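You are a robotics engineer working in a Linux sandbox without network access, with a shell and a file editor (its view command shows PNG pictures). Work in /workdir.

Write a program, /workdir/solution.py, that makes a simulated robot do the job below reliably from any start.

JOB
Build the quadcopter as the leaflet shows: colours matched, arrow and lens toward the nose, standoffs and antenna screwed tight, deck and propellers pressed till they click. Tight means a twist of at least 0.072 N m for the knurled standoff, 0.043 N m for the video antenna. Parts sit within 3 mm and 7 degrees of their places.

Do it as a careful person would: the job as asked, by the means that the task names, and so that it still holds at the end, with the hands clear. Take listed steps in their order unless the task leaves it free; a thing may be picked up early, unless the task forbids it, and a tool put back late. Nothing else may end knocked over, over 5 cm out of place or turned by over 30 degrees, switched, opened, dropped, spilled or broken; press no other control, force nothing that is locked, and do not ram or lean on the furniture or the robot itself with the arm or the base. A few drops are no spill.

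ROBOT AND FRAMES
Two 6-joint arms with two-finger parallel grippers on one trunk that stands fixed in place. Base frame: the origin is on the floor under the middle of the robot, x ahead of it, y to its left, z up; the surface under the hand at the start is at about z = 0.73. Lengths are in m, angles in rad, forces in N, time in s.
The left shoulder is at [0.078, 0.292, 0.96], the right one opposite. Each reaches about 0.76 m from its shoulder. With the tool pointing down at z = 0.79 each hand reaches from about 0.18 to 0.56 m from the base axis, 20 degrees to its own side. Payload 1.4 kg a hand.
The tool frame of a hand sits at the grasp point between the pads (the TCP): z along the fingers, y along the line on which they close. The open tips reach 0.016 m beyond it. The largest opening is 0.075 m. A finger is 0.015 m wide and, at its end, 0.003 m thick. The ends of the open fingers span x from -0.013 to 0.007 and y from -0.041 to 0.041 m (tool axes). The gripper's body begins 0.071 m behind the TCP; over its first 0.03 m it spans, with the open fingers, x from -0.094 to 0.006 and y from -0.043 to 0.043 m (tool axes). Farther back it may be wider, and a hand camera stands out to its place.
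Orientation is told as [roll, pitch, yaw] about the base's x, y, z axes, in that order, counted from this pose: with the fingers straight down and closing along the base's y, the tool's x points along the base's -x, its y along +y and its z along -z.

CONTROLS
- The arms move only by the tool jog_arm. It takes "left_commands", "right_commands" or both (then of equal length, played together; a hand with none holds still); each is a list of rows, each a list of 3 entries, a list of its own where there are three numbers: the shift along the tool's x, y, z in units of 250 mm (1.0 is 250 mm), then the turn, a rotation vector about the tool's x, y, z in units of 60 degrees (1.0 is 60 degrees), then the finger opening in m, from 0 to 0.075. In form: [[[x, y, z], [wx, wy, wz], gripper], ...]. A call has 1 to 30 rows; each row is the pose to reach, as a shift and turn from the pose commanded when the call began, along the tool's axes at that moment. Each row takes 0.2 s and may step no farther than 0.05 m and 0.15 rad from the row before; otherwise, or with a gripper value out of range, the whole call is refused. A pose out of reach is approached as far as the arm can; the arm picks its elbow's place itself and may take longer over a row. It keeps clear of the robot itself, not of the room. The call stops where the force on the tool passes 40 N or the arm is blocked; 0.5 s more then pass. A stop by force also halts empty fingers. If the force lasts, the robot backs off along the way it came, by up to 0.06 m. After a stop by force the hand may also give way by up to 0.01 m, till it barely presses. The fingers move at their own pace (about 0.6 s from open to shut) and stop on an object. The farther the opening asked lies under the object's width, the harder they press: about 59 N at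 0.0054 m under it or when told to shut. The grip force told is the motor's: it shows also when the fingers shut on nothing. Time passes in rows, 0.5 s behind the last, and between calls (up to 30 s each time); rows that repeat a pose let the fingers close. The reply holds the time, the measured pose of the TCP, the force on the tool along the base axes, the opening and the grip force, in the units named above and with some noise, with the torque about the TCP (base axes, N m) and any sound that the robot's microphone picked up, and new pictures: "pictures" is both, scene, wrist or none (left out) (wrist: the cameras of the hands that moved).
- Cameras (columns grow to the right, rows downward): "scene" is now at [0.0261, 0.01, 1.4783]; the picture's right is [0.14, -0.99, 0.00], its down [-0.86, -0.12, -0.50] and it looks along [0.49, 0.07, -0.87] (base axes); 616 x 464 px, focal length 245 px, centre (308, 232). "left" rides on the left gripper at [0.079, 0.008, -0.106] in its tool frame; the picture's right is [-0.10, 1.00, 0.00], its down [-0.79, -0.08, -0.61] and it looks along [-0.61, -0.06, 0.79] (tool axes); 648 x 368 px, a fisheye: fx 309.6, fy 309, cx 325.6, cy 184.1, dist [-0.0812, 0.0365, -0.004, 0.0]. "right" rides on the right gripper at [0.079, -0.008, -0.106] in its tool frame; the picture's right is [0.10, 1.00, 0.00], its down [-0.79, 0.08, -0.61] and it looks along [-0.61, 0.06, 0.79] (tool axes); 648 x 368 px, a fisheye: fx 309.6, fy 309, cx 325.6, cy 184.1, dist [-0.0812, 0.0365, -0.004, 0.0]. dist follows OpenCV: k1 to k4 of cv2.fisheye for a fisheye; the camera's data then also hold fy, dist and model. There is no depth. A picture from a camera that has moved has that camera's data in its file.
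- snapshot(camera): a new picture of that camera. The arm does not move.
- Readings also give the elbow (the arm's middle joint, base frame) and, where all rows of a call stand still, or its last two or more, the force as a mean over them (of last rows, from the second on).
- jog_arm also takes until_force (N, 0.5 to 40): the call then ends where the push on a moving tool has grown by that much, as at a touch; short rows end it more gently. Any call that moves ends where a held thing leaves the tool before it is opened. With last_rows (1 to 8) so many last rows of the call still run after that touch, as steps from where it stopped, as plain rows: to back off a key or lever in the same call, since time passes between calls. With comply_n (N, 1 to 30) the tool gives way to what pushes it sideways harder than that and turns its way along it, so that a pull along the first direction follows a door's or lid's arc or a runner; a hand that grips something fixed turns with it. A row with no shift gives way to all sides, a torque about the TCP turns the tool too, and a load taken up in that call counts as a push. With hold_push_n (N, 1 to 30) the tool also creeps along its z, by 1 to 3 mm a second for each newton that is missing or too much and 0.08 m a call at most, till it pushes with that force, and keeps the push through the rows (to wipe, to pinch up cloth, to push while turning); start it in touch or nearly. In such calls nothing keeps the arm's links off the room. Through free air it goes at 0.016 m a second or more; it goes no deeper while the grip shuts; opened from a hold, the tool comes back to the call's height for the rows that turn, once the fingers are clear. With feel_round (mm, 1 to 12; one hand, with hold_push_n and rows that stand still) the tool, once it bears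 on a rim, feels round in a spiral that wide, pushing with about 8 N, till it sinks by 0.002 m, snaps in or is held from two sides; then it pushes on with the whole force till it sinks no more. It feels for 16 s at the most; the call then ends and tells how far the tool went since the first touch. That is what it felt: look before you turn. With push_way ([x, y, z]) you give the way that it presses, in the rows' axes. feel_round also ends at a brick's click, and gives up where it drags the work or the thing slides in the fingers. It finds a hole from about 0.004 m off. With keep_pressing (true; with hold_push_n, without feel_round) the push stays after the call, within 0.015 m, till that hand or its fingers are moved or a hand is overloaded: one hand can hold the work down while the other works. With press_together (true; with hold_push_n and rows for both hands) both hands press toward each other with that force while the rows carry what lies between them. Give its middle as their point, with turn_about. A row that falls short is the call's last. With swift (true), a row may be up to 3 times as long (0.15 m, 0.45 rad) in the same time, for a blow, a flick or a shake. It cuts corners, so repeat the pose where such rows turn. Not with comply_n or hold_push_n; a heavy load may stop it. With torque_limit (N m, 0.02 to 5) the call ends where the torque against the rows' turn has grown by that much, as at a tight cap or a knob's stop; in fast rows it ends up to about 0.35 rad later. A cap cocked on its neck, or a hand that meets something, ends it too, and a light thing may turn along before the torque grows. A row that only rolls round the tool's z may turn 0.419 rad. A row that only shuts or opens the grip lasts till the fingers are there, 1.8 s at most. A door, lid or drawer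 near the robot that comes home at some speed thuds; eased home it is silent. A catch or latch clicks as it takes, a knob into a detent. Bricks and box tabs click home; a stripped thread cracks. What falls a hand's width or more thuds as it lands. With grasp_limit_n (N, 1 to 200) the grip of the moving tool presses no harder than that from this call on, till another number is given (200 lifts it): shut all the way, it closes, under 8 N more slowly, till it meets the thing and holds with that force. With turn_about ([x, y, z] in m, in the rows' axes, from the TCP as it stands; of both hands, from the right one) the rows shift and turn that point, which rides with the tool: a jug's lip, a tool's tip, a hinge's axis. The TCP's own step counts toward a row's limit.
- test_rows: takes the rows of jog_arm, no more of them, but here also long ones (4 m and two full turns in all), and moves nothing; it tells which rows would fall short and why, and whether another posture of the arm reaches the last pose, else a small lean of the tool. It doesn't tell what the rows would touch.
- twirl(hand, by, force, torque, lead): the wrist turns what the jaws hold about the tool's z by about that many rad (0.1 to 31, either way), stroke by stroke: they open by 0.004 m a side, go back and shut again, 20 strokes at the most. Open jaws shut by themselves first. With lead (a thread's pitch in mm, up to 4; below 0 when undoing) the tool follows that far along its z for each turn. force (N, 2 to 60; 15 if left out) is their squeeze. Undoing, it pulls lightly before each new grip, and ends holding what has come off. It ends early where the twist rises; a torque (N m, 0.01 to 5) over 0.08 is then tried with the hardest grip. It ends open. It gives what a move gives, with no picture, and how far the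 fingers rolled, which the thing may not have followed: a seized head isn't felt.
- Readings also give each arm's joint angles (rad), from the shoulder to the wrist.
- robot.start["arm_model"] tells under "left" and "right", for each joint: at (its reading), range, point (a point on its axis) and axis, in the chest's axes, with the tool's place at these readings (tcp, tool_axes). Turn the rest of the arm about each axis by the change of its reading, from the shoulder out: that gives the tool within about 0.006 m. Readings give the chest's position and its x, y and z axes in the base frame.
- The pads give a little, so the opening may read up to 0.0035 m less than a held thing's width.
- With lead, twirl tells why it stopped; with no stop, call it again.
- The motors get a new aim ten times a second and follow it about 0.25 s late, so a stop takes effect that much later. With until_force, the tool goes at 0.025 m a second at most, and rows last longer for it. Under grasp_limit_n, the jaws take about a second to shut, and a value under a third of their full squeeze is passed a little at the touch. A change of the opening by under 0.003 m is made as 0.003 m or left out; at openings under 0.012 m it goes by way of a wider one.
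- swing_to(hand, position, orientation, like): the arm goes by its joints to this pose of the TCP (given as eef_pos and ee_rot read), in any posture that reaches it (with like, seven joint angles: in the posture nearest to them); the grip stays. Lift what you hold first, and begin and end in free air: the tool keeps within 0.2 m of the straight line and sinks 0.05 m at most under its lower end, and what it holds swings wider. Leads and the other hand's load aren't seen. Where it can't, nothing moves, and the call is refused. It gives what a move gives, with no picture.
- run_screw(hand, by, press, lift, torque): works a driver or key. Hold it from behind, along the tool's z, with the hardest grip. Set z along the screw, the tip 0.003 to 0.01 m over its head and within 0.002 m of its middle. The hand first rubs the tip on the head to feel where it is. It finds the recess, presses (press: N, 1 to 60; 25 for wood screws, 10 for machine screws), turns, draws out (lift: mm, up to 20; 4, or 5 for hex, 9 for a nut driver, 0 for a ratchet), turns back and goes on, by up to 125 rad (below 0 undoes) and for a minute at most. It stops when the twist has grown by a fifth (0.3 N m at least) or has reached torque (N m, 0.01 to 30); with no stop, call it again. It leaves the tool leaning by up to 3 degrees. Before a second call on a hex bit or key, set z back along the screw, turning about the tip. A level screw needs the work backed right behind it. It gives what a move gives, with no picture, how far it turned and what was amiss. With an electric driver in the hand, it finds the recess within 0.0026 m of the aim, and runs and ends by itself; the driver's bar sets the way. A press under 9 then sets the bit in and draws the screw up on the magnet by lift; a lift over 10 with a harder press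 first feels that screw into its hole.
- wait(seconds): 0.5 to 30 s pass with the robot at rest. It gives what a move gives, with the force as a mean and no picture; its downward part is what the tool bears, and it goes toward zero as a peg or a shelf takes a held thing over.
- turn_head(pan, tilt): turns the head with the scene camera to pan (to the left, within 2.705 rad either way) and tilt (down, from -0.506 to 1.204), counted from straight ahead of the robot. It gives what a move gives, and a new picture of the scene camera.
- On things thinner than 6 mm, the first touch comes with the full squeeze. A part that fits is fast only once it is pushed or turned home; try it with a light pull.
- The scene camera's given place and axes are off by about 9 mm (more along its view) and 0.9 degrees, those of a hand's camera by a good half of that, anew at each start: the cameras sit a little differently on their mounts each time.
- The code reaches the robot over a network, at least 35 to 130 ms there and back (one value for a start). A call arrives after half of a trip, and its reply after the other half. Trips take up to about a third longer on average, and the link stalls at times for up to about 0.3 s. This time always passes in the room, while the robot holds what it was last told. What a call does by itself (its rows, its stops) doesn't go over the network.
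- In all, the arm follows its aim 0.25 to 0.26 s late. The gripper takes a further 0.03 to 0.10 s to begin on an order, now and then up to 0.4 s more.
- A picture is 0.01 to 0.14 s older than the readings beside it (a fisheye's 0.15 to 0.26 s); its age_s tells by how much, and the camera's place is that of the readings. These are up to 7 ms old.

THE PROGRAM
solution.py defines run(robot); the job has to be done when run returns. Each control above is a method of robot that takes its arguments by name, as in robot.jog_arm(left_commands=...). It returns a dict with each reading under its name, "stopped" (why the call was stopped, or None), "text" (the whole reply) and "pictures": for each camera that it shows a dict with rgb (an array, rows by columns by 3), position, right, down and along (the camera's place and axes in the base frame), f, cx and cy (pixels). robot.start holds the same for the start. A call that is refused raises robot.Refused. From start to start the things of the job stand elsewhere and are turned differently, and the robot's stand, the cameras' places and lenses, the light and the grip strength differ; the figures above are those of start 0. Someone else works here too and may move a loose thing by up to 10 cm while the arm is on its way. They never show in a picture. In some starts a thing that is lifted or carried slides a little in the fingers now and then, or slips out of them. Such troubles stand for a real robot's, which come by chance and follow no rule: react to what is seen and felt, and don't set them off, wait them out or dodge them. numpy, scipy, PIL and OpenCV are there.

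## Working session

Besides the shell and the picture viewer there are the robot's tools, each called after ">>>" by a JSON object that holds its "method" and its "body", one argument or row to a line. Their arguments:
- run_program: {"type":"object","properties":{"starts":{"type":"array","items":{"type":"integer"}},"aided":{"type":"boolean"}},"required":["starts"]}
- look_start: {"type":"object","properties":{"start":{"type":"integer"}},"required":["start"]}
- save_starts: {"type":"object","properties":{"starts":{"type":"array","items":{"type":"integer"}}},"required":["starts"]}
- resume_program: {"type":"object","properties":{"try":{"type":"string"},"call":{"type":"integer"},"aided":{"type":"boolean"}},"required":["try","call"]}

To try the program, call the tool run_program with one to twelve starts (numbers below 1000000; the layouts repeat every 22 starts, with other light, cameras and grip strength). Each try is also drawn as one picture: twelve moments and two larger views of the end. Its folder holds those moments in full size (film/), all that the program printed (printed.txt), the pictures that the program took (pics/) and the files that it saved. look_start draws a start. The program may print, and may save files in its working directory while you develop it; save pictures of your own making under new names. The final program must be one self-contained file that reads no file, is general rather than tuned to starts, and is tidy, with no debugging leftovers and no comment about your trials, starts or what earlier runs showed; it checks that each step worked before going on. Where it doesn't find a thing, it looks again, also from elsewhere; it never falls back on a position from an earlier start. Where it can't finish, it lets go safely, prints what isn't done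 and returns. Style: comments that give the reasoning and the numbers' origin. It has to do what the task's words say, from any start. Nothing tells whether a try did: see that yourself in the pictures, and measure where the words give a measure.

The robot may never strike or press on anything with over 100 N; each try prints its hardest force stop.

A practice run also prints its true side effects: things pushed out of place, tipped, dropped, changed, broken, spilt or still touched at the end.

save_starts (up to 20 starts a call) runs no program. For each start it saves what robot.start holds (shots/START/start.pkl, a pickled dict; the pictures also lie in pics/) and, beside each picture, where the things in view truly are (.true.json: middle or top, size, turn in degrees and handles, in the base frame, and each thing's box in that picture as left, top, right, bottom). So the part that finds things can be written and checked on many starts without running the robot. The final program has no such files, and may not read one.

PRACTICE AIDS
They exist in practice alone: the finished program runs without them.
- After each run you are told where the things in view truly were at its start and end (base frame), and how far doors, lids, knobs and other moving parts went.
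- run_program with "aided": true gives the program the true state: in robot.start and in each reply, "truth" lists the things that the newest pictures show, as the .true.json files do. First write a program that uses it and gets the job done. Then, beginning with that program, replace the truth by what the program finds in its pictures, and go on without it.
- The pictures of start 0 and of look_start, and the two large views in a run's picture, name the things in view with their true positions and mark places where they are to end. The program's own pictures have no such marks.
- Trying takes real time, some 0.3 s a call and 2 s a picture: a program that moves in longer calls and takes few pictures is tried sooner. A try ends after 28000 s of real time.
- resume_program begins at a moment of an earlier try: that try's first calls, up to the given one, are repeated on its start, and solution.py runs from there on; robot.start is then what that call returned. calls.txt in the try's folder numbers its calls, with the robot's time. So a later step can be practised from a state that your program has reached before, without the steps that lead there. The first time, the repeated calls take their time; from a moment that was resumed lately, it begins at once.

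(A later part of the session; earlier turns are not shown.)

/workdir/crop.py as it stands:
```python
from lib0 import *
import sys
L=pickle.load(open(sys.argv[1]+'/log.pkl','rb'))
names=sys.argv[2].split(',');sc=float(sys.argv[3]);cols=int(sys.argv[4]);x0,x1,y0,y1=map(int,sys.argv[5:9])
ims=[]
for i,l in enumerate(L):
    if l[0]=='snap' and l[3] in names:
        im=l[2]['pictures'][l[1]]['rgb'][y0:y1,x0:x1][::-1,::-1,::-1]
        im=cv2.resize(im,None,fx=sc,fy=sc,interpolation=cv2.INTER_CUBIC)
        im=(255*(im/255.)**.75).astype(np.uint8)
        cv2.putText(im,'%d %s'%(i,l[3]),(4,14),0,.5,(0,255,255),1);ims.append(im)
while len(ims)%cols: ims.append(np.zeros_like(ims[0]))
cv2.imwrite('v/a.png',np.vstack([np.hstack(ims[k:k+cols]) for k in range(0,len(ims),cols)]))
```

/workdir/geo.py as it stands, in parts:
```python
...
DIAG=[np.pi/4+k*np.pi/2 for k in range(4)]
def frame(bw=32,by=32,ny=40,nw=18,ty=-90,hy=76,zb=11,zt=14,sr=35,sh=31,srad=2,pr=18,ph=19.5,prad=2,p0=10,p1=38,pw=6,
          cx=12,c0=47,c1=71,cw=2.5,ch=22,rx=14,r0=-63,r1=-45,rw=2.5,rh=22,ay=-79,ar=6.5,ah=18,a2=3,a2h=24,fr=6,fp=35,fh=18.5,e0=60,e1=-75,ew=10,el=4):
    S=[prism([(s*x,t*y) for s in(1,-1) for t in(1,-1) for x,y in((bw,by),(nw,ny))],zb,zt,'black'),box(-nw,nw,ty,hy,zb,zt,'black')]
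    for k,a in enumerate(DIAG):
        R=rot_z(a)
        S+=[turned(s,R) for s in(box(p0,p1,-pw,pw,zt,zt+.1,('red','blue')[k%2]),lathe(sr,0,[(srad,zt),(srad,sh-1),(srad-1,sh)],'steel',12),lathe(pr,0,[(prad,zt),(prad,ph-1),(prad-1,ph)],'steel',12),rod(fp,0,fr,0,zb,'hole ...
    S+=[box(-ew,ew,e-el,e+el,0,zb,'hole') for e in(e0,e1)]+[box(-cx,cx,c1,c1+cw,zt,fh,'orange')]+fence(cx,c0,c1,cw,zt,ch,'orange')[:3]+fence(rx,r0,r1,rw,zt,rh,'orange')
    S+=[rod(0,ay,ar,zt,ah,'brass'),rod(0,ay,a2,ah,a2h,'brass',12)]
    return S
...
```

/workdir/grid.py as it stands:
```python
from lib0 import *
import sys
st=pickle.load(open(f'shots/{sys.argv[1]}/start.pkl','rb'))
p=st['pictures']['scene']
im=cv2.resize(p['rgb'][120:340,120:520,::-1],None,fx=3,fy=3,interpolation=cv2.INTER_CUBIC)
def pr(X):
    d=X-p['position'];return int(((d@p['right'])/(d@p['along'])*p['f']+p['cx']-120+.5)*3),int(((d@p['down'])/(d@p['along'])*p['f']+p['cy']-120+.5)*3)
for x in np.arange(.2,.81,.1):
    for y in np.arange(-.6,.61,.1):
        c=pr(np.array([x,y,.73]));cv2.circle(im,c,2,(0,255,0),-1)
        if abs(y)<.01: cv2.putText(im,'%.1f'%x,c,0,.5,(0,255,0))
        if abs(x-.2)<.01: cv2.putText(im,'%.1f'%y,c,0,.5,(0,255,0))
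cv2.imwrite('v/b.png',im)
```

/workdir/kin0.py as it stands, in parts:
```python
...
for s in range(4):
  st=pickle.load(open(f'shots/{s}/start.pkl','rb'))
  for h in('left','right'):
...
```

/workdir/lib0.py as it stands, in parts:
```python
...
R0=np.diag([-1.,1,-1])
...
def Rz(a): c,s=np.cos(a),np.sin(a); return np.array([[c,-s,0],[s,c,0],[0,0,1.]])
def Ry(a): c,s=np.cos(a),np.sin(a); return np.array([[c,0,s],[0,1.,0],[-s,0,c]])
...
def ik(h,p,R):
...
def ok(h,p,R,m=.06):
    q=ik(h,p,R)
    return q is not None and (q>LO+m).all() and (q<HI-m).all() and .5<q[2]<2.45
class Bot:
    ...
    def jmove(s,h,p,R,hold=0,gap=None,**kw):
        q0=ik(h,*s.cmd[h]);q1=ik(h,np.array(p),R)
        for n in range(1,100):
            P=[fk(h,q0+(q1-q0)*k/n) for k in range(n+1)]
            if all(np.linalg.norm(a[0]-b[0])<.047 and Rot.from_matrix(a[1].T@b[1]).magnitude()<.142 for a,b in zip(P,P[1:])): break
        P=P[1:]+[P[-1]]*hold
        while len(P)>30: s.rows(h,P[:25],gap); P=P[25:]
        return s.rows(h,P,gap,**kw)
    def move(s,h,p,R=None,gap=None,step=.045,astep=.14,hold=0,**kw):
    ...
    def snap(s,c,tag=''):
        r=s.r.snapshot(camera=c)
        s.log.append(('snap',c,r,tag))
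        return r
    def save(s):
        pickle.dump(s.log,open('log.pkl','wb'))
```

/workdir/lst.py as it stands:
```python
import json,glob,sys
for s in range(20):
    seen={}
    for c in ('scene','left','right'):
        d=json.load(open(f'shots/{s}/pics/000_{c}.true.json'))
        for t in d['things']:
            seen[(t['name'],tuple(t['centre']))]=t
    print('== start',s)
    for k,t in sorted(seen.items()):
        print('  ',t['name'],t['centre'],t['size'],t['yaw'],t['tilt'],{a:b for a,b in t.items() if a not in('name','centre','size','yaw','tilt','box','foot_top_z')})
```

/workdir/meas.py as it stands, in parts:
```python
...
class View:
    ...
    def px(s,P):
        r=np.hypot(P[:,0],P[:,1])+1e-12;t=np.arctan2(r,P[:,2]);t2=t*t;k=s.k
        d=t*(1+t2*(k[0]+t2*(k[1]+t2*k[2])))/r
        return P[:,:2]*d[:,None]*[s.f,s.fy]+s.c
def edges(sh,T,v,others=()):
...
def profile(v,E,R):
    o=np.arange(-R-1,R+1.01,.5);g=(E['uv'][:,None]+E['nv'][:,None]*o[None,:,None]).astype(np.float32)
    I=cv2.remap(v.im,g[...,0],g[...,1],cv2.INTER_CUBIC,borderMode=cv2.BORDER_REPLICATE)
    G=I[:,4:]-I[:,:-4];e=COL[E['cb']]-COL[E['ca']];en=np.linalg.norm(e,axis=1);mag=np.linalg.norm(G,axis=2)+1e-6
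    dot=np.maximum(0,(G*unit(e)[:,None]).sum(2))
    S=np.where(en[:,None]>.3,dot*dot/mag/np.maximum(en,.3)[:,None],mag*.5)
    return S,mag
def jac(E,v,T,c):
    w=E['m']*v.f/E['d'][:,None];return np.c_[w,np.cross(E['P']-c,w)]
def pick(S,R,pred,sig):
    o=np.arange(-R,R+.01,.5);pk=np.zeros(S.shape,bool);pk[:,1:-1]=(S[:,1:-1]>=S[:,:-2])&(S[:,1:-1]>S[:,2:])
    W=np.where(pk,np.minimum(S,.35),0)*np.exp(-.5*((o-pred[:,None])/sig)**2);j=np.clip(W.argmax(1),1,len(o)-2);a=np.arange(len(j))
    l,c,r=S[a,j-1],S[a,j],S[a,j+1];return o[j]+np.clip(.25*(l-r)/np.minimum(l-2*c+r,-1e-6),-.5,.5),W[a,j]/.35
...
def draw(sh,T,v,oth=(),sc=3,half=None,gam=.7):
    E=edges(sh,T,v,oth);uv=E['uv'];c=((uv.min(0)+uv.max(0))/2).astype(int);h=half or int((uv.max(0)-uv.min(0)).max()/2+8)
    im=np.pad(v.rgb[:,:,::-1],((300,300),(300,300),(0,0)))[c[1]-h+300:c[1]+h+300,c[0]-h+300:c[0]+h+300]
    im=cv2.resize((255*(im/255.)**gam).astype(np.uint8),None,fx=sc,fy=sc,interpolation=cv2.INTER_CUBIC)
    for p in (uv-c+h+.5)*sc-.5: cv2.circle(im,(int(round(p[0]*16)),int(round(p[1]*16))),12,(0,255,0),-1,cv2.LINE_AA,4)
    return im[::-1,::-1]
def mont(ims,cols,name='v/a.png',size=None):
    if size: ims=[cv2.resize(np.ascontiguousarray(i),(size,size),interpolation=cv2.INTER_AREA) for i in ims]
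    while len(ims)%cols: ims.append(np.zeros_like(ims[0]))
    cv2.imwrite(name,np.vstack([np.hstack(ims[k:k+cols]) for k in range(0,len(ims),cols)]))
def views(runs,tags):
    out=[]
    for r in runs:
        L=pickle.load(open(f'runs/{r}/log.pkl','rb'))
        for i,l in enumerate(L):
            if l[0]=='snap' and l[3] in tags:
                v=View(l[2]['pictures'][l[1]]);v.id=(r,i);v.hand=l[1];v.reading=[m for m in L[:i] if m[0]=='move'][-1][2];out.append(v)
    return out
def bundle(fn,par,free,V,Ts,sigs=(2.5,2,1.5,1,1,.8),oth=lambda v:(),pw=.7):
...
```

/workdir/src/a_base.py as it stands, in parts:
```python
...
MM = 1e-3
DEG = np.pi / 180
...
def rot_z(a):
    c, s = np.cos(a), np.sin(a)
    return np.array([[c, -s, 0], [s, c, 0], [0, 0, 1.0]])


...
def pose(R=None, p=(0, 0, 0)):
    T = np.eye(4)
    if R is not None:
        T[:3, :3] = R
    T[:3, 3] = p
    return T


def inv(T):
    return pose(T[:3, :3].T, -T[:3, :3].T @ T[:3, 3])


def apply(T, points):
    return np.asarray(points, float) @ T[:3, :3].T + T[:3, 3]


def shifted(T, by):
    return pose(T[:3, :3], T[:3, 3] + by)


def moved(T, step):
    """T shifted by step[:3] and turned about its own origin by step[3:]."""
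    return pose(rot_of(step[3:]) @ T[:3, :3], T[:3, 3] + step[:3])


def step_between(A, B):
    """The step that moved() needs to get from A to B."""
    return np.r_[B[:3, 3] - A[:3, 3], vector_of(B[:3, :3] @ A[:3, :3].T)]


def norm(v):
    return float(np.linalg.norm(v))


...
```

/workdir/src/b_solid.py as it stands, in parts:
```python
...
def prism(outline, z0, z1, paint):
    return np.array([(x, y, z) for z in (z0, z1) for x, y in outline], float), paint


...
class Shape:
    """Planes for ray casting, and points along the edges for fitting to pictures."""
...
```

View /workdir/v/a.png

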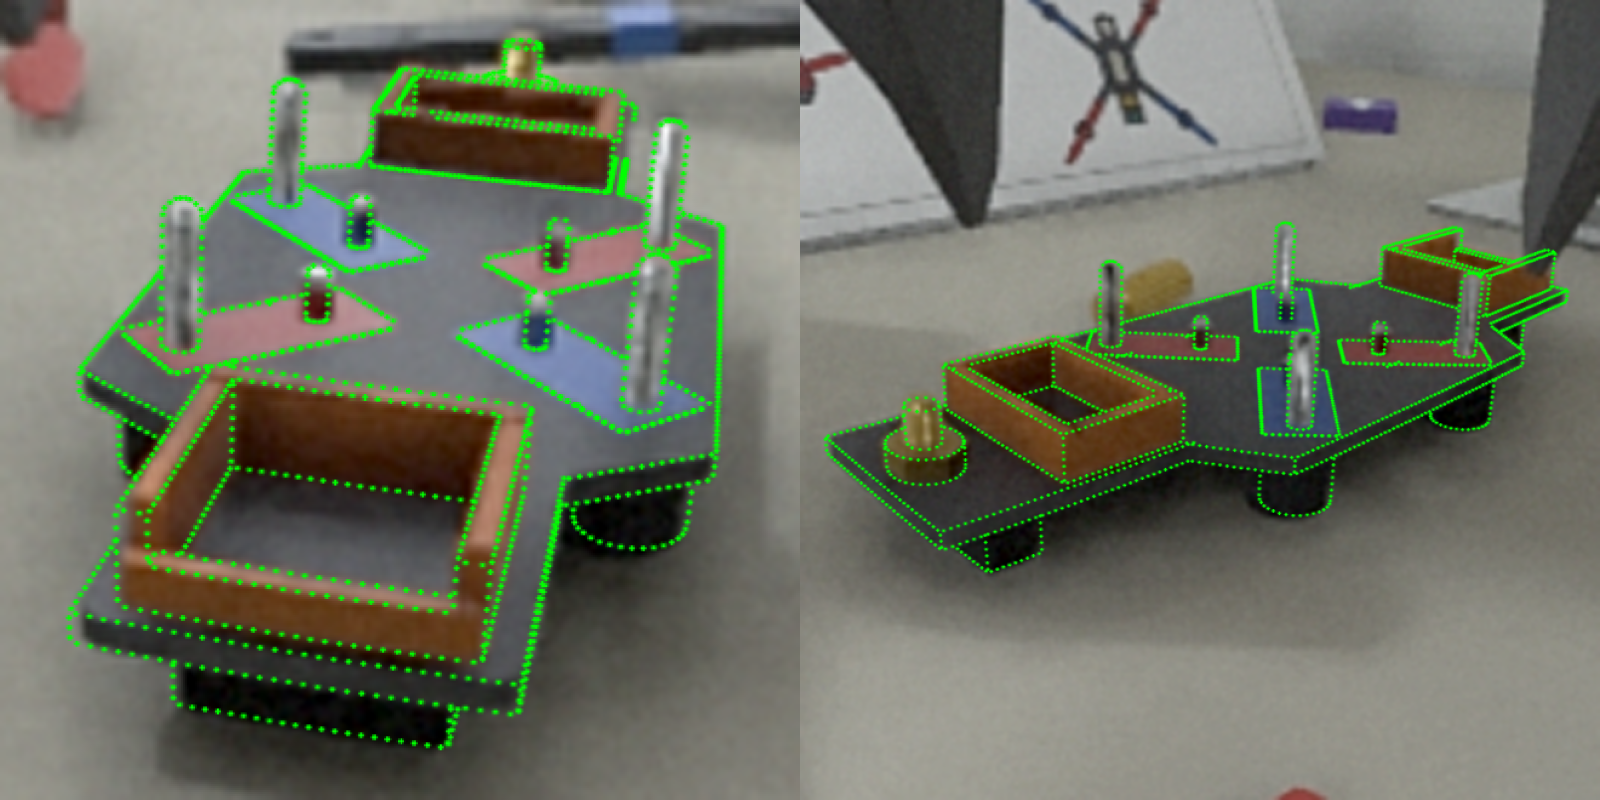

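```bash
cd /workdir; python3 - <<'E'
s=open('geo.py').read()
i=s.index('def frame(');j=s.index('    S=[prism([(s*x')
s=s[:i]+"""def frame(bw=32,by=34,ny=42.5,nw=18,ty=-88,hy=78,zb=11,zt=14,sr=33.94,sh=30.5,srad=2,pr=17,ph=21,prad=1.6,p0=10,p1=38.2,pw=6.1,
          cx=12,c0=49,c1=73,cw=2.5,ch=23,rx=14,r0=-63,r1=-45,rw=2.5,rh=22,ay=-79,ar=6,ah=18,a2=2.7,a2h=24,fr=6,fp=34,fh=18.4,e0=66,e1=-74,ew=12,el=5):
"""+s[j:]
open('geo.py','w').write(s)
E
cat > t.py <<'E'
exec(open('meas.py').read())
V=views(['005_start12','005_start34','005_start56'],['frame']);par,Ts=pickle.load(open('v/frame.pkl','rb'))
Ts=[pose(T[:3,:3],apply(T,[0,0,.014])*.974)@pose(None,[0,0,-.014]) for T in Ts]
free=[k for k in inspect.signature(frame).parameters if k not in('sr','zt','prad')]
par,Ts=bundle(frame,{},free,V,Ts,sigs=(1.5,1.5,1,1,.8,.8))
pickle.dump((par,Ts),open('v/frame2.pkl','wb'))
sh=Shape(frame(**par))
for v,T in zip(V,Ts):
    W=pose(rot_z(np.pi),[.542,-.075,.73])@pose(None,[0,.005,0])@inv(T);x=step_between(v.T,W)
    Rt=Rotation.from_euler('xyz',v.reading['right_ee_rot']).as_matrix()@np.diag([-1,1,-1])
    E=edges(sh,T,v);S,_=profile(v,E,3);c=apply(T,sh.middle);J=jac(E,v,T,c);d,w=pick(S,3,np.zeros(len(J)),.8)
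    u=E['uv']-v.c;K=np.c_[J,(u*E['nv']).sum(1)/100,E['nv']];y=np.linalg.solve((K.T*w)@K,(K.T*w)@d)
    print(v.id,(x[:3]*1e3).round(1),(x[3:]/DEG).round(1),'tool',(x[:3]@Rt*1e3).round(1),(x[3:]@Rt/DEG).round(1),'f% cx cy',y[6:].round(1),v.reading['right_joint angles'])
E
time python3 t.py
```

```text
frame rms 0.39 bw=31.85, by=33.70, ny=42.50, nw=17.81, ty=-87.60, hy=77.81, zb=11.10, sh=30.06, srad=2.00, pr=17.01, ph=20.09, p0=9.86, p1=38.19, pw=6.15, cx=11.97, c0=48.96, c1=72.91, cw=2.54, ch=23.03, rx=13.85, r0=-63.04, r1=-45.03, rw=2.54, rh=21.93, ay=-79.07, ar=5.97, ah=18.03, a2=2.69, a2h=24.03, fr=5.68, fp=34.59, fh=18.29, e0=64.07, e1=-71.95, ew=11.64, el=4.70
('005_start12', 37) [  6.5 -12.    0.2] [ 0.2  0.3 -1.7] tool [12.9  4.3 -0.2] [-0.  -0.3  1.7] f% cx cy [-0.3  0.1 -1.4] [0.524, 1.192, 0.0, 0.716, 1.225, 1.571, -1.868]
('005_start12', 41) [ -2.8 -12.5  -7.4] [ 0.2  0.9 -1.4] tool [14.1  4.  -2.3] [ 0.2 -0.2  1.6] f% cx cy [ -1.2   4.4 -12.4] [0.188, 1.052, 0.0, 1.007, 0.969, 0.881, -1.433]
('005_start12', 45) [-10.3  -9.8  -2.5] [ 0.2  0.5 -1.7] tool [14.   2.  -2.8] [0.1 0.1 1.7] f% cx cy [ 0.4  0.8 -2.1] [0.405, 0.965, 0.0, 1.136, 0.709, 1.405, -0.471]
('005_start12', 49) [-11.4  -0.6  -6.1] [ 0.7  0.3 -1.4] tool [12.6  1.2 -2.7] [0.4 0.2 1.6] f% cx cy [ 0.5 -2.9  0.1] [0.527, 0.607, 0.0, 1.929, -0.07, 1.806, 0.29]
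('005_start12', 53) [-3.3  8.9 -7.5] [ 0.5 -0.5 -1.6] tool [11.6  3.3  0.1] [0.5 0.  1.6] f% cx cy [-1.6  4.  -2. ] [0.686, 1.147, 0.0, 0.833, 1.121, 2.265, 1.52]
('005_start12', 57) [3.  9.3 5.2] [-0.6  0.4 -1.7] tool [10.5  2.9 -1.6] [-0.2 -0.7  1.7] f% cx cy [-0.1  0.6  2.5] [0.227, 1.021, 0.0, 1.136, 0.869, 1.237, 1.84]
('005_start34', 37) [ -4.5 -12.7   2. ] [ 0.   0.1 -1.7] tool [ 5.3 12.4 -2.2] [-0.1 -0.1  1.7] f% cx cy [-0.3 -1.5  1. ] [0.518, 1.192, 0.0, 0.723, 1.218, 1.567, -1.876]
('005_start34', 41) [-11.  -8.  -1.] [ 0.2  0.8 -1.3] tool [ 5.9 11.6 -4. ] [ 0.3 -0.2  1.5] f% cx cy [-1.3  1.1 -7.9] [0.187, 1.056, 0.0, 1.005, 0.97, 0.887, -1.438]
('005_start34', 45) [-11.5  -0.7   2.5] [ 0.1  0.6 -1.6] tool [ 6.2  8.6 -5.2] [0.1 0.3 1.7] f% cx cy [ 0.2  0.6 -0.9] [0.405, 0.97, 0.0, 1.119, 0.721, 1.403, -0.473]
('005_start34', 49) [-7.9  6.7  0.4] [ 0.7  0.3 -1.3] tool [ 4.9  7.9 -4.7] [0.3 0.2 1.4] f% cx cy [ 0.6 -0.2 -0.3] [0.525, 0.604, 0.0, 1.929, -0.068, 1.805, 0.286]
('005_start34', 53) [ 4.9  8.5 -1. ] [ 0.5 -0.3 -1.5] tool [ 3.1  9.3 -1.1] [0.5 0.2 1.6] f% cx cy [-1.   2.8 -2.7] [0.686, 1.148, 0.0, 0.829, 1.122, 2.262, 1.52]
('005_start34', 57) [12.3  1.4  3.6] [-0.8  1.3 -1.6] tool [ 2.7 12.4 -2.5] [ 0.7 -0.9  1.9] f% cx cy [1.9 0.1 7.2] [0.223, 1.035, 0.0, 1.101, 0.892, 1.237, 1.833]
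('005_start56', 37) [  2.1 -16.1  -0.6] [ 0.   1.1 -2.4] tool [12.5 10.4  0.6] [-0.7 -0.8  2.4] f% cx cy [-0.   1.6 -2.2] [0.518, 1.183, 0.0, 0.744, 1.204, 1.569, -1.874]
('005_start56', 41) [ -8.5 -12.3  -7.7] [ 0.6  1.9 -1.3] tool [13.6  9.7 -1.7] [-0.5 -0.7  2.2] f% cx cy [ -1.9  -0.2 -10.1] [0.188, 1.051, 0.0, 1.012, 0.967, 0.883, -1.435]
('005_start56', 45) [-13.6  -7.   -2.7] [ 1.2  1.1 -1.9] tool [14.   6.4 -2.6] [-0.8 -0.3  2.3] f% cx cy [ 0.1 -1.1 -3.3] [0.405, 0.967, 0.0, 1.133, 0.714, 1.403, -0.475]
('005_start56', 49) [-11.8   3.6  -6.3] [ 1.9  0.1 -1.1] tool [12.5  5.3 -2.5] [-0.7 -0.2  2. ] f% cx cy [-0.9 -2.5 -1.2] [0.525, 0.614, 0.0, 1.918, -0.065, 1.808, 0.291]
('005_start56', 53) [ 0.7 10.1 -7.8] [ 1.  -1.5 -1.5] tool [10.5  7.1  1.5] [-0.4 -0.3  2.3] f% cx cy [-1.4  4.  -3.2] [0.686, 1.154, 0.0, 0.819, 1.136, 2.262, 1.529]
('005_start56', 57) [7.2 8.3 4.2] [-0.7 -0.2 -2.4] tool [ 9.4  7.  -0.9] [-1.  -0.8  2.2] f% cx cy [-0.6 -0.6 -3.4] [0.227, 1.04, 0.0, 1.107, 0.887, 1.239, 1.838]
real	0m7.286s
user	0m11.957s
sys	0m0.715s
```

```bash
cd /workdir; cat > ex1.py <<'E'
def look(h,cam,X):
    best=None
    for yaw in np.arange(-3.1,3.1,.1):
        ray=np.array([-.35,0,.937]);d=X-cam;d/=np.linalg.norm(d)
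        ax=np.cross(ray,d);R=Rot.from_rotvec(d*yaw).as_matrix()@Rot.from_rotvec(ax/np.linalg.norm(ax)*np.arccos(ray@d)).as_matrix()
        p=cam-R@[.079,0,-.106]
        if ok(h,p,R,.1):
            c=np.abs(ik(h,p,R)[5])
            if best is None or c<best[0]: best=(c,p,R)
    return best
def run(robot):
    out=open('out.txt','w')
    b=Bot(robot)
    b.jmove('left',[.24,.38,.97],R0); b.jmove('right',[.24,-.38,.97],R0)
    for g in(.075,.05,.03,.012,0):
        for h in('left','right'):
            b.move(h,*b.cmd[h],gap=g,hold=5);b.snap(h,'gap%g'%g);print(h,g,b.last[h+'_finger_gap'],b.last[h+'_finger_force'],file=out)
    b.move('left',*b.cmd['left'],gap=.05);b.move('right',*b.cmd['right'],gap=.075)
    X=np.array([.36,.02,.9])
    v=look('right',X+[-.03,-.22,.06],X)
    b.jmove('right',v[1],v[2])
    for yaw,pit in((0.8,0),(0,0),(-.8,0),(-1.57,0),(-2.3,0),(-1.57,.5),(-1.57,-.7)):
        R=Rz(yaw)@Ry(pit)@R0;p=X+R[:,2]*.03
        if ok('left',p,R):
            b.jmove('left',p,R,hold=2);b.snap('right','grip')
    b.jmove('left',[.24,.38,.97],R0)
    b.jmove('right',[.36,-.14,.9],R0)
    r=robot.test_rows(right_commands=[[[0,0,.4],[0,0,0],.075],[[.7,0,.4],[0,0,0],.075],[[.9,0,.4],[0,0,0],.075],[[0,0,0],[0,0,0],.075]]);print(r,file=out)
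    b.move('right',[.36,-.14,.78],gap=0,hold=3)
    r=b.move('right',[.36,-.14,.72],step=.003,until_force=4);print(r['text'],file=out)
    b.snap('right','touch')
    r=robot.wait(seconds=1);print(r['text'],file=out)
    p=b.cmd['right'][0]
    for dz in(0,.002,.004,.006,.008,.012,.016,.008,0,-.008):
        r=b.move('right',p-[0,0,dz],hold=2);print(dz,r['right_eef_pos'],r['right_ee_rot'],r['right_ft_force'],file=out)
        if dz in(.008,.016): b.snap('right','touch')
    b.move('right',[.36,-.14,.9])
    b.save()
E
cat lib0.py ex1.py > solution.py; python3 grid.py 9; python3 lst.py | awk '/== start 9/,/== start 10/' | cut -c1-50
```

```text
== start 9
   arm clamp plate [0.612, -0.04, 0.743] [0.058, 0
   blue motor arm [0.522, 0.437, 0.748] [0.131, 0.
   blue propeller [0.345, 0.456, 0.739] [0.124, 0.
   blue propeller [0.576, 0.217, 0.739] [0.124, 0.
   flight controller [0.559, -0.007, 0.736] [0.036
   green power board [0.314, -0.201, 0.734] [0.036
   knurled standoff [0.347, -0.385, 0.736] [0.012,
   knurled standoff [0.523, -0.231, 0.736] [0.012,
   nose camera [0.445, -0.013, 0.741] [0.022, 0.03
   quadcopter frame [0.413, 0.091, 0.745] [0.064, 
   radio receiver [0.657, -0.393, 0.739] [0.026, 0
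   red motor arm [0.304, 0.272, 0.748] [0.131, 0.0
   red motor arm [0.389, 0.345, 0.754] [0.131, 0.0
   red propeller [0.412, 0.237, 0.739] [0.124, 0.0
   red propeller [0.699, 0.529, 0.739] [0.124, 0.0
   small flight battery [0.28, -0.272, 0.743] [0.0
== start 10
```

>>> {"method": "run_program", "body": {
  "starts": [7]
}}

```text
start 7: the program ran to its end; ended at 70 s after 58 calls; force stops 0; side effects: none; picture: runs/006_start7/film.png
truly, at the start (base frame, m): quadcopter frame middle [0.296, 0.143, 0.745], turned 25.0 degrees; red motor arm middle [0.476, 0.164, 0.748], turned -179.0 degrees; blue motor arm middle [0.562, 0.06, 0.748], turned 49.0 degrees; red motor arm middle [0.396, 0.393, 0.748], turned 44.0 degrees; blue motor arm middle [0.412, 0.518, 0.748], turned -9.0 degrees; arm clamp plate middle [0.536, -0.174, 0.751], turned -30.0 degrees; green power board middle [0.635, -0.07, 0.734], turned -172.0 degrees; flight controller middle [0.357, -0.233, 0.736], turned -114.0 degrees; nose camera middle [0.411, 0.065, 0.741], turned -104.0 degrees; radio receiver middle [0.637, -0.31, 0.739], turned 3.0 degrees; small flight battery middle [0.576, -0.281, 0.743], turned -24.0 degrees; red propeller middle [0.292, 0.382, 0.739], turned 101.0 degrees; blue propeller middle [0.512, 0.388, 0.739], turned -92.0 degrees; red propeller middle [0.63, 0.547, 0.739], turned -7.0 degrees; blue propeller middle [0.559, 0.233, 0.739], turned -157.0 degrees; knurled standoff middle [0.454, 0.004, 0.736], turned -103.0 degrees
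truly, at the end (base frame, m): quadcopter frame middle [0.296, 0.143, 0.745], turned 25.0 degrees; red motor arm middle [0.476, 0.164, 0.748], turned -179.0 degrees; blue motor arm middle [0.562, 0.06, 0.748], turned 49.0 degrees; red motor arm middle [0.396, 0.393, 0.748], turned 44.0 degrees; blue motor arm middle [0.412, 0.518, 0.748], turned -9.0 degrees; arm clamp plate middle [0.536, -0.174, 0.751], turned -30.0 degrees; green power board middle [0.635, -0.07, 0.734], turned -172.0 degrees; flight controller middle [0.357, -0.233, 0.736], turned -114.0 degrees; nose camera middle [0.411, 0.065, 0.741], turned -104.0 degrees; radio receiver middle [0.637, -0.31, 0.739], turned 3.0 degrees; small flight battery middle [0.576, -0.281, 0.743], turned -24.0 degrees; red propeller middle [0.292, 0.382, 0.739], turned 101.0 degrees; blue propeller middle [0.512, 0.388, 0.739], turned -92.0 degrees; red propeller middle [0.63, 0.547, 0.739], turned -7.0 degrees; blue propeller middle [0.559, 0.233, 0.739], turned -157.0 degrees; knurled standoff middle [0.454, 0.004, 0.736], turned -103.0 degrees
STOP stopped in row 14 (right hand): the force on the tool changed by as much as was asked; the commanded pose now lies on the row's line, as far along as the tool got []
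```

```bash
cd /workdir; grep -v -e '^left_' -e chest -e elbow -e '^head' runs/006_start7/out.txt | cut -c1-700; python3 crop.py runs/006_start7 grip 1.3 4 150 500 0 250; cp v/a.png v/b.png;  python3 crop.py runs/006_start7 gap0.075,gap0.03,gap0,touch 1 4 110 540 90 368
```

```text
left 0.075 0.0749 0.1
right 0.075 0.0749 0.1
left 0.05 0.05 0.0
right 0.05 0.05 0.0
left 0.03 0.0299 0.0
right 0.03 0.0299 0.0
left 0.012 0.0119 0.2
right 0.012 0.0119 0.1
left 0 0.0 40.1
right 0 0.0 39.5
{'stopped': None, 'text': "right hand would fall short: row 3 (row 3: the arm would meet the robot's body; short by 0.036 m and 0.0 rad; another posture of the arm reaches the last pose)", 'right hand would fall short': "row 3 (row 3: the arm would meet the robot's body; short by 0.036 m and 0.0 rad; another posture of the arm reaches the last pose)", 'pictures': {}}
clock: 55.4
right_eef_pos: [0.3623, -0.139, 0.7496]
right_ee_rot: [0.009, -0.007, 0.001]
right_ft_force: [-0.2, 0.5, 1.0]
right_wrist_torque: [-0.03, 0.02, 0.0]
right_finger_gap: 0.0
right_finger_force: 35.5
right_joint angles: [0.433, 0.714, 0.0, 1.834, 0.583, 1.566, 0.431]
right joints allow a turn about the tool's z of: [1.571, -2.618]
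stopped in row 14 (right hand): the force on the tool changed by as much as was asked; the commanded pose now lies on the row's line, as far along as the tool got
clock: 57.0
right_eef_pos: [0.3614, -0.1391, 0.7496]
right_ee_rot: [0.005, -0.004, 0.002]
right_ft_force: [0.8, -0.5, -0.7]
right_mean force: [0.39, -0.34, -0.09]
right_wrist_torque: [0.05, 0.01, 0.02]
right_finger_gap: 0.0
right_finger_force: 36.2
right_joint angles: [0.435, 0.714, 0.0, 1.834, 0.588, 1.567, 0.433]
0 [0.3614, -0.1391, 0.7495] [0.005, -0.004, 0.002] [0.9, -0.4, -0.4]
0.002 [0.3614, -0.139, 0.7494] [0.005, -0.004, 0.003] [0.8, -0.5, 1.0]
0.004 [0.3618, -0.1388, 0.7492] [0.005, -0.005, 0.003] [-1.0, -0.4, 1.7]
0.006 [0.3619, -0.139, 0.7491] [0.005, -0.005, 0.002] [0.0, -0.1, 3.2]
0.008 [0.3616, -0.139, 0.7486] [0.005, -0.005, 0.003] [-0.8, 0.2, 1.8]
0.012 [0.3614, -0.139, 0.746] [0.005, -0.004, 0.003] [-0.2, -0.2, 3.8]
0.016 [0.3613, -0.1389, 0.7458] [0.005, -0.004, 0.003] [-1.8, -1.3, 7.1]
0.008 [0.3613, -0.1389, 0.7461] [0.005, -0.004, 0.003] [0.2, 0.5, 1.7]
0 [0.3592, -0.1402, 0.7469] [0.0, 0.005, 0.004] [0.3, -0.2, -0.2]
-0.008 [0.3559, -0.1412, 0.751] [-0.005, 0.017, 0.003] [0.7, 0.6, -1.7]
```

View /workdir/v/b.png

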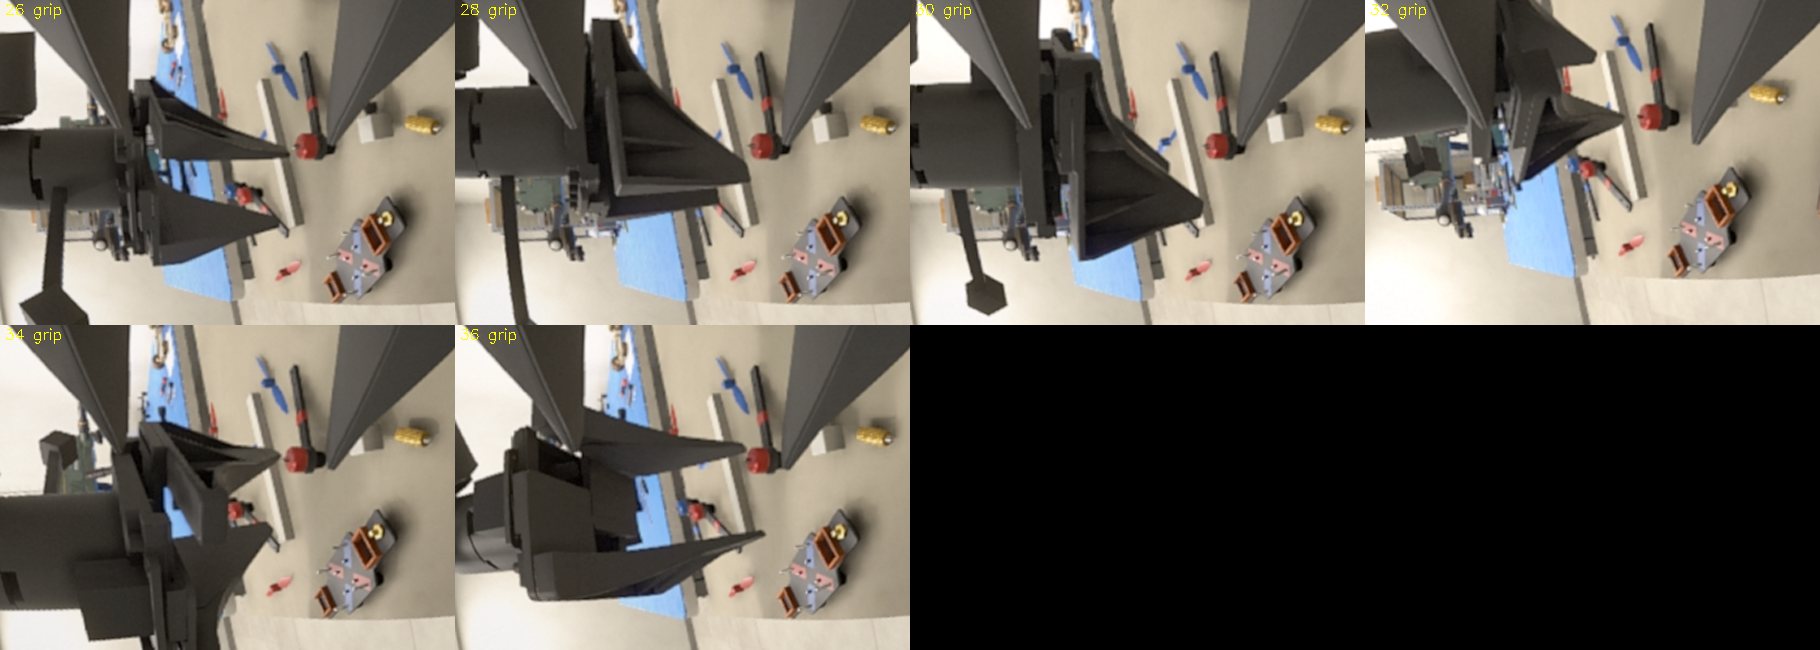

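View /workdir/v/a.png

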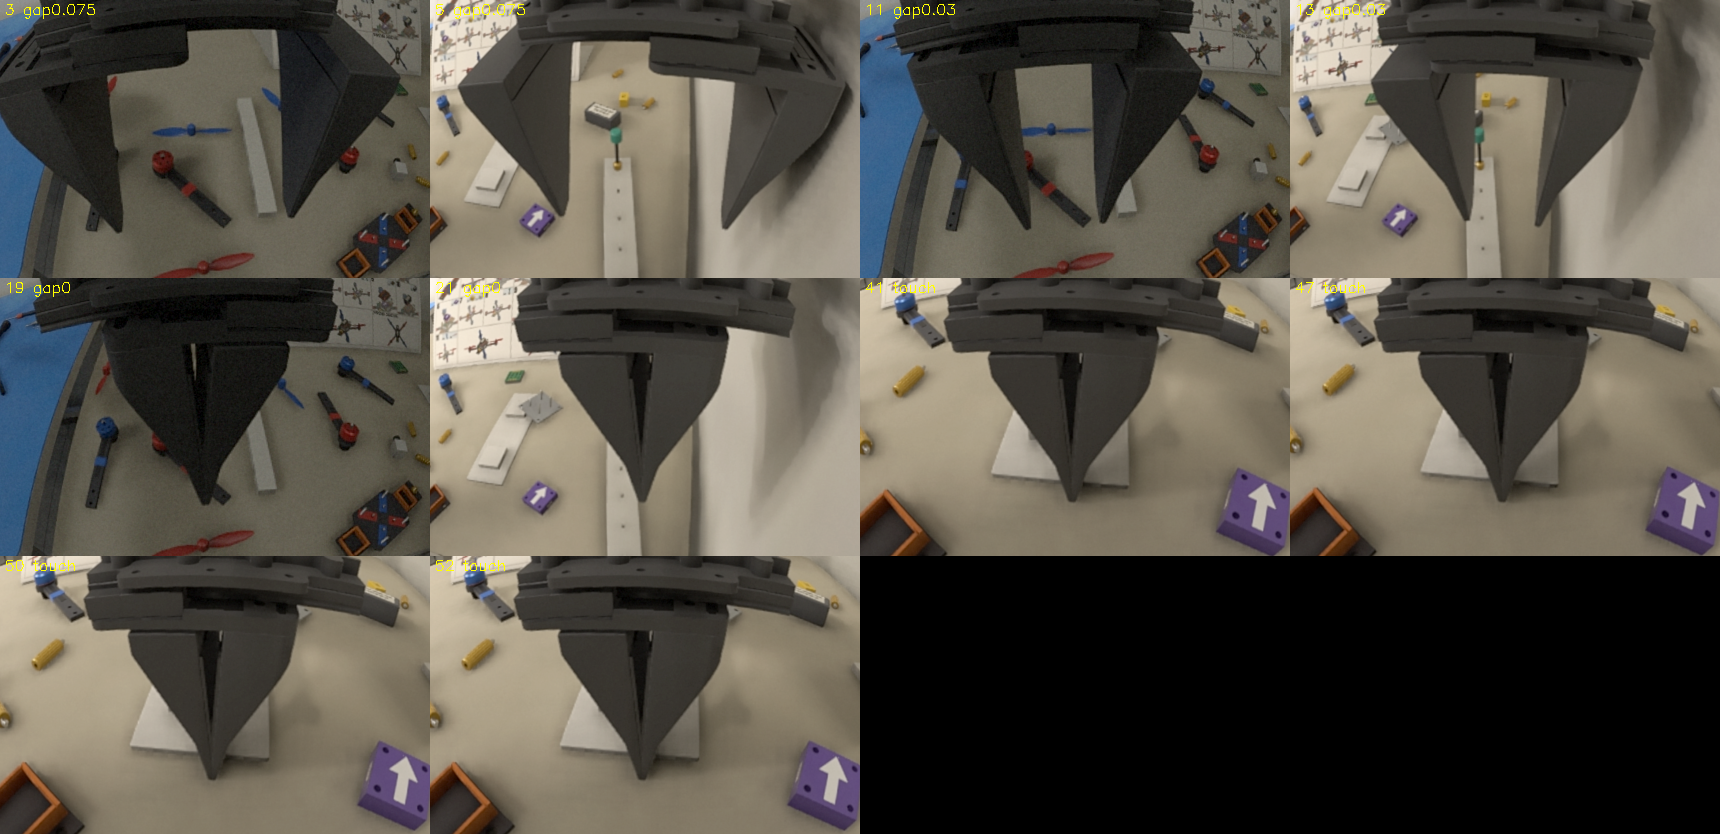

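```bash
cd /workdir
cat >> geo.py <<'E'
def finger_pts(tx0=-3,tx1=3,ty=2.5,ax=5,ay=3,az=-68,bx=-60,by=3,bz=-68,kx=5,ky=28,kz=-50,ox=5,oy=33,oz=-68,mx=-14,my=.5,mz=-5,nx=5,ny=.5,nz=5):
    return np.array([(tx0,0,16),(tx1,0,16),(tx0,ty,16),(tx1,ty,16),(ax,ay,az),(bx,by,bz),(kx,ky,kz),(ox,oy,oz),(bx,by+15,bz),(mx,my,mz),(nx,ny,nz)],float)
E
cat > t.py <<'E'
exec(open('meas.py').read())
V=views(['006_start7'],['grip']);ims=[]
def T_of(r,h): return pose(Rotation.from_euler('xyz',r[h+'_ee_rot']).as_matrix()@np.diag([-1,1,-1]),r[h+'_eef_pos'])
for k in(1,2,5):
    v=V[k];T=inv(v.T)@T_of(v.reading,'left')
    # rectify onto the plane of the nearer finger's pad
    y=-.025 if (inv(T)[1,3]<0) else .025
    xs,zs=np.meshgrid(np.arange(-110,110,.35),np.arange(-170,40,.35))
    uv=v.px(apply(T,np.c_[xs.ravel()*MM,np.full(xs.size,y),zs.ravel()*MM])).astype(np.float32).reshape(*xs.shape,2)
    im=cv2.remap(v.rgb[:,:,::-1],uv[...,0],uv[...,1],cv2.INTER_CUBIC);im=(255*(im/255.)**.6).astype(np.uint8)
    for x in range(-100,101,20):
        for z in range(-160,41,20): cv2.circle(im,(int((x+110)/.35),int((z+170)/.35)),3 if x==0 and z==0 else 1,(0,255,0),-1)
    ims.append(im);print(inv(T)[:3,3])
mont(ims,3)
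E
python3 t.py
```

```text
[ 0.037 -0.224 -0.082]
[-0.136 -0.182 -0.081]
[-0.208 -0.036  0.065]
```

View /workdir/v/a.png

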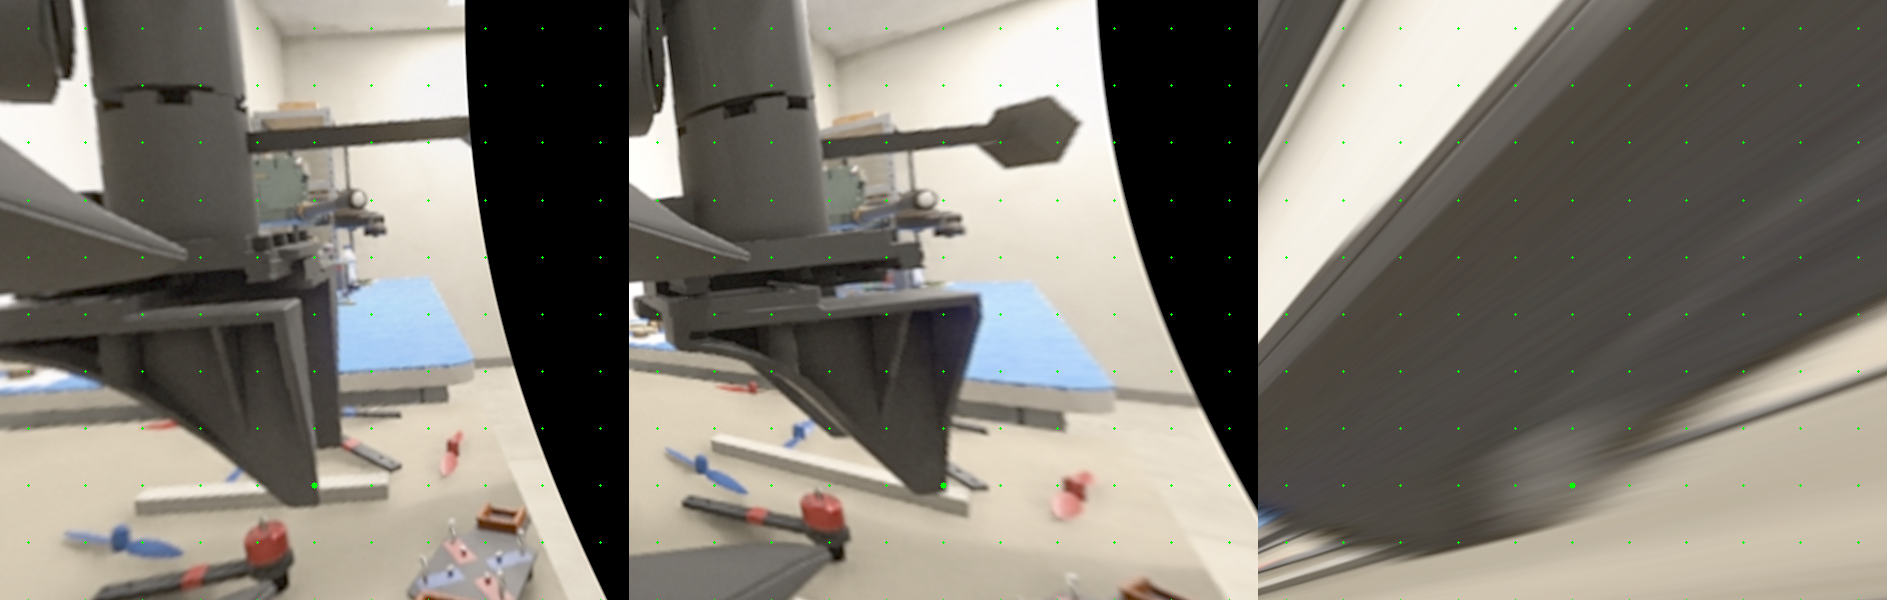

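```bash
cd /workdir; python3 - <<'E'
s=open('geo.py').read()
s=s[:s.index('def finger_pts')]
s+='''def fingers(gap,tx0=-5,tx1=6,ty=2.2,tiy=0,ax=6,ay=3,az=-56,bx=-48,by=2,bz=-32,kx=6,ky=28,kz=-42,ox=6,oy=31,oz=-56,bt=10,tz=16):
    P=np.array([(tx0,tiy,tz),(tx1,tiy,tz),(tx0,ty,tz),(tx1,ty,tz),(ax,ay,az),(bx,by,bz),(bx,by+bt,bz),(kx,ky,kz),(ox,oy,oz),(bx,by+1.5,az),(bx,by+bt+5,az)],float)+[0,gap*500,0]
    return [(P,'finger'),(P*[1,-1,1],'finger')]
'''
open('geo.py','w').write(s)
E
cat > fing.py <<'E'
exec(open('meas.py').read())
def T_of(r,h): return pose(Rotation.from_euler('xyz',r[h+'_ee_rot']).as_matrix()@np.diag([-1,1,-1]),r[h+'_eef_pos'])
G={}
for s in range(20):
    st=pickle.load(open(f'shots/{s}/start.pkl','rb'))
    for h in('left','right'):
        v=View(st['pictures'][h]);v.gap=st[h+'_finger_gap'];v.nom=inv(v.T)@T_of(st,h);G[s,h]=[v]
for v in views(['006_start7'],['gap0.075','gap0.05','gap0.03','gap0.012']):
    v.gap=v.reading[v.hand+'_finger_gap'];G[7,v.hand].append(v)
for r in(12,34,56):
  for v in views([f'005_start{r}'],['deck','battery','arm'])[::3]:
    v.gap=v.reading[v.hand+'_finger_gap'];v.nom=inv(v.T)@T_of(v.reading,v.hand);G.setdefault((r,v.hand),[]).append(v)
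NOM={}
for h in('left','right'):
    A=[G[s,h][0].nom for s in range(20)];NOM[h]=pose(Rotation.from_matrix([a[:3,:3] for a in A]).mean().as_matrix(),np.mean([a[:3,3] for a in A],0));print(h,repr(inv(NOM[h]).round(5).tolist()))
for k,v in enumerate(views(['006_start7'],['grip'])):
    v.gap=.05;v.nom=inv(v.T)@T_of(v.reading,'left');G['o',k]=[v]
def fe(sh,T,v,own):
    E=edges(sh,T,v);k=(E['ca']!=E['cb'])&(sh.points[E['i'],2]>(-.052 if own else -.05))&(sh.points[E['i'],0]>-.04)
    return {a:b[k] for a,b in E.items()}
par={k:p.default for k,p in list(inspect.signature(fingers).parameters.items())[1:]}
Ts={}
for g,V in G.items():
    v=V[0];sh=Shape(fingers(v.gap));T=NOM[g[1]] if g[0]!='o' else v.nom
    best=[]
    for dx in range(-21,22,3):
        for dy in range(-15,16,3):
            T1=T@pose(None,[dx*MM,dy*MM,0]) if g[0]!='o' else shifted(T,[dx*MM,dy*MM,0])
            if not best: E0=fe(sh,T,v,g[0]!='o')
            uv=v.px(apply(T1,sh.points[E0['i']]));pts=np.stack([uv-E0['nv']*4,uv+E0['nv']*4]).astype(np.float32)
            I=cv2.remap(v.im,pts[...,0],pts[...,1],cv2.INTER_LINEAR).mean(2)
            best.append((np.clip((I[1]-I[0])*np.where(E0['cb']==0,1,-1),-.3,.3).mean(),dx,dy,T1))
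    Ts[g]=max(best,key=lambda b:b[0])[3]
free=[k for k in par if k not in('tz','tx1','az','bx','ox','oz','bt')];n=len(free)
for it,sig in enumerate((6,5,4,3,3,2,2,2,1.5,1.5,1.5,1,1,1,1)):
    H=np.eye(n)/1.**2*(1e4 if it<2 else 10);gr=np.zeros(n);back={};res=[];cache={}
    for g,V in G.items():
        T=Ts[g];c=T[:3,3];HH=np.zeros((6+n,6+n));gg=np.zeros(6+n)
        for v in V:
            key=round(v.gap,4)
            if key not in cache:
                sh=Shape(fingers(v.gap,**par),2);dP=[]
                for k in free:
                    C=(np.vstack([p for p,_ in fingers(v.gap,**{**par,k:par[k]+.01})])*MM-sh.corners)/.01
                    dP.append(C[sh.ends[:,0]]*(1-sh.part)+C[sh.ends[:,1]]*sh.part)
                cache[key]=sh,np.array(dP)
            sh,dP=cache[key]
            R=int(2*sig+2);E=fe(sh,T,v,g[0]!='o');S,_=profile(v,E,R);J=jac(E,v,T,c);d,w=pick(S,R,np.zeros(len(J)),sig);res.append(np.sqrt((w*d*d).sum()/w.sum()))
            K=np.c_[J,((dP[:,E['i']]@T[:3,:3].T)*J[:,:3]).sum(2).T];HH+=(K.T*w)@K;gg+=(K.T*w)@d
        nom=NOM[g[1]] if g[0]!='o' else V[0].nom
        W=np.diag(np.repeat([.01,(.5 if g[0]!='o' else 2)*DEG],3)**-2.)*3*sig**2
        A=np.linalg.inv(HH[:6,:6]+W);b=gg[:6]+W@step_between(T,nom);B=HH[:6,6:]
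        H+=HH[6:,6:]-B.T@A@B;gr+=gg[6:]-B.T@A@b;back[g]=(A,B,b)
    x=np.linalg.solve(H,gr)
    for k,dx in zip(free,x): par[k]+=dx
    for g,(A,B,b) in back.items(): Ts[g]=moved(Ts[g],A@(b-B@x))
print('rms',np.median(res),np.max(res),', '.join('%s=%.2f'%(k,par[k]) for k in par))
X=np.array([step_between(inv(NOM[g[1]]),inv(Ts[g]))/np.repeat([MM,DEG],3) for g in G if g[0]!='o']);print(X.mean(0),X.std(0))
for r in(12,34,56): print(r,step_between(inv(NOM['right']),inv(Ts[r,'right']))/np.repeat([MM,DEG],3))
pickle.dump((par,Ts),open('v/fing.pkl','wb'))
mont([draw(Shape(fingers(v.gap,**par),2),Ts[g],v,sc=2) for g,v in(((7,'right'),G[7,'right'][0]),((7,'right'),G[7,'right'][3]),(('o',1),G['o',1][0]),(('o',0),G['o',0][0]))],2,size=700)
E
time python3 fing.py
```

```text
left [[-0.09747, -0.787, -0.6092, 0.07952], [0.99524, -0.07716, -0.05956, 0.00763], [-0.00013, -0.61211, 0.79077, -0.10599], [0.0, 0.0, 0.0, 1.0]]
right [[0.09744, -0.78697, -0.60925, 0.07938], [0.99524, 0.07681, 0.05996, -0.00793], [-0.00039, -0.6122, 0.79071, -0.10673], [0.0, 0.0, 0.0, 1.0]]
rms 0.6702851685421769 0.7731003333666572 tx0=-5.91, tx1=6.00, ty=-0.46, tiy=-0.31, ax=5.52, ay=1.75, az=-56.00, bx=-48.00, by=2.00, bz=-30.20, kx=6.01, ky=22.78, kz=-48.68, ox=6.00, oy=26.39, oz=-56.00, bt=10.00, tz=16.00
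[ 0.139  0.51   1.871 -0.046  0.059  0.002] [4.815 3.309 3.723 0.249 0.171 0.162]
12 [11.635 -0.623 -1.01  -0.021  0.135 -0.044]
34 [ 4.065  6.539 -2.128  0.026 -0.242 -0.181]
56 [10.468  4.057 -0.257 -0.827  0.21   0.425]
real	0m10.757s
user	0m7.202s
sys	0m3.697s
```

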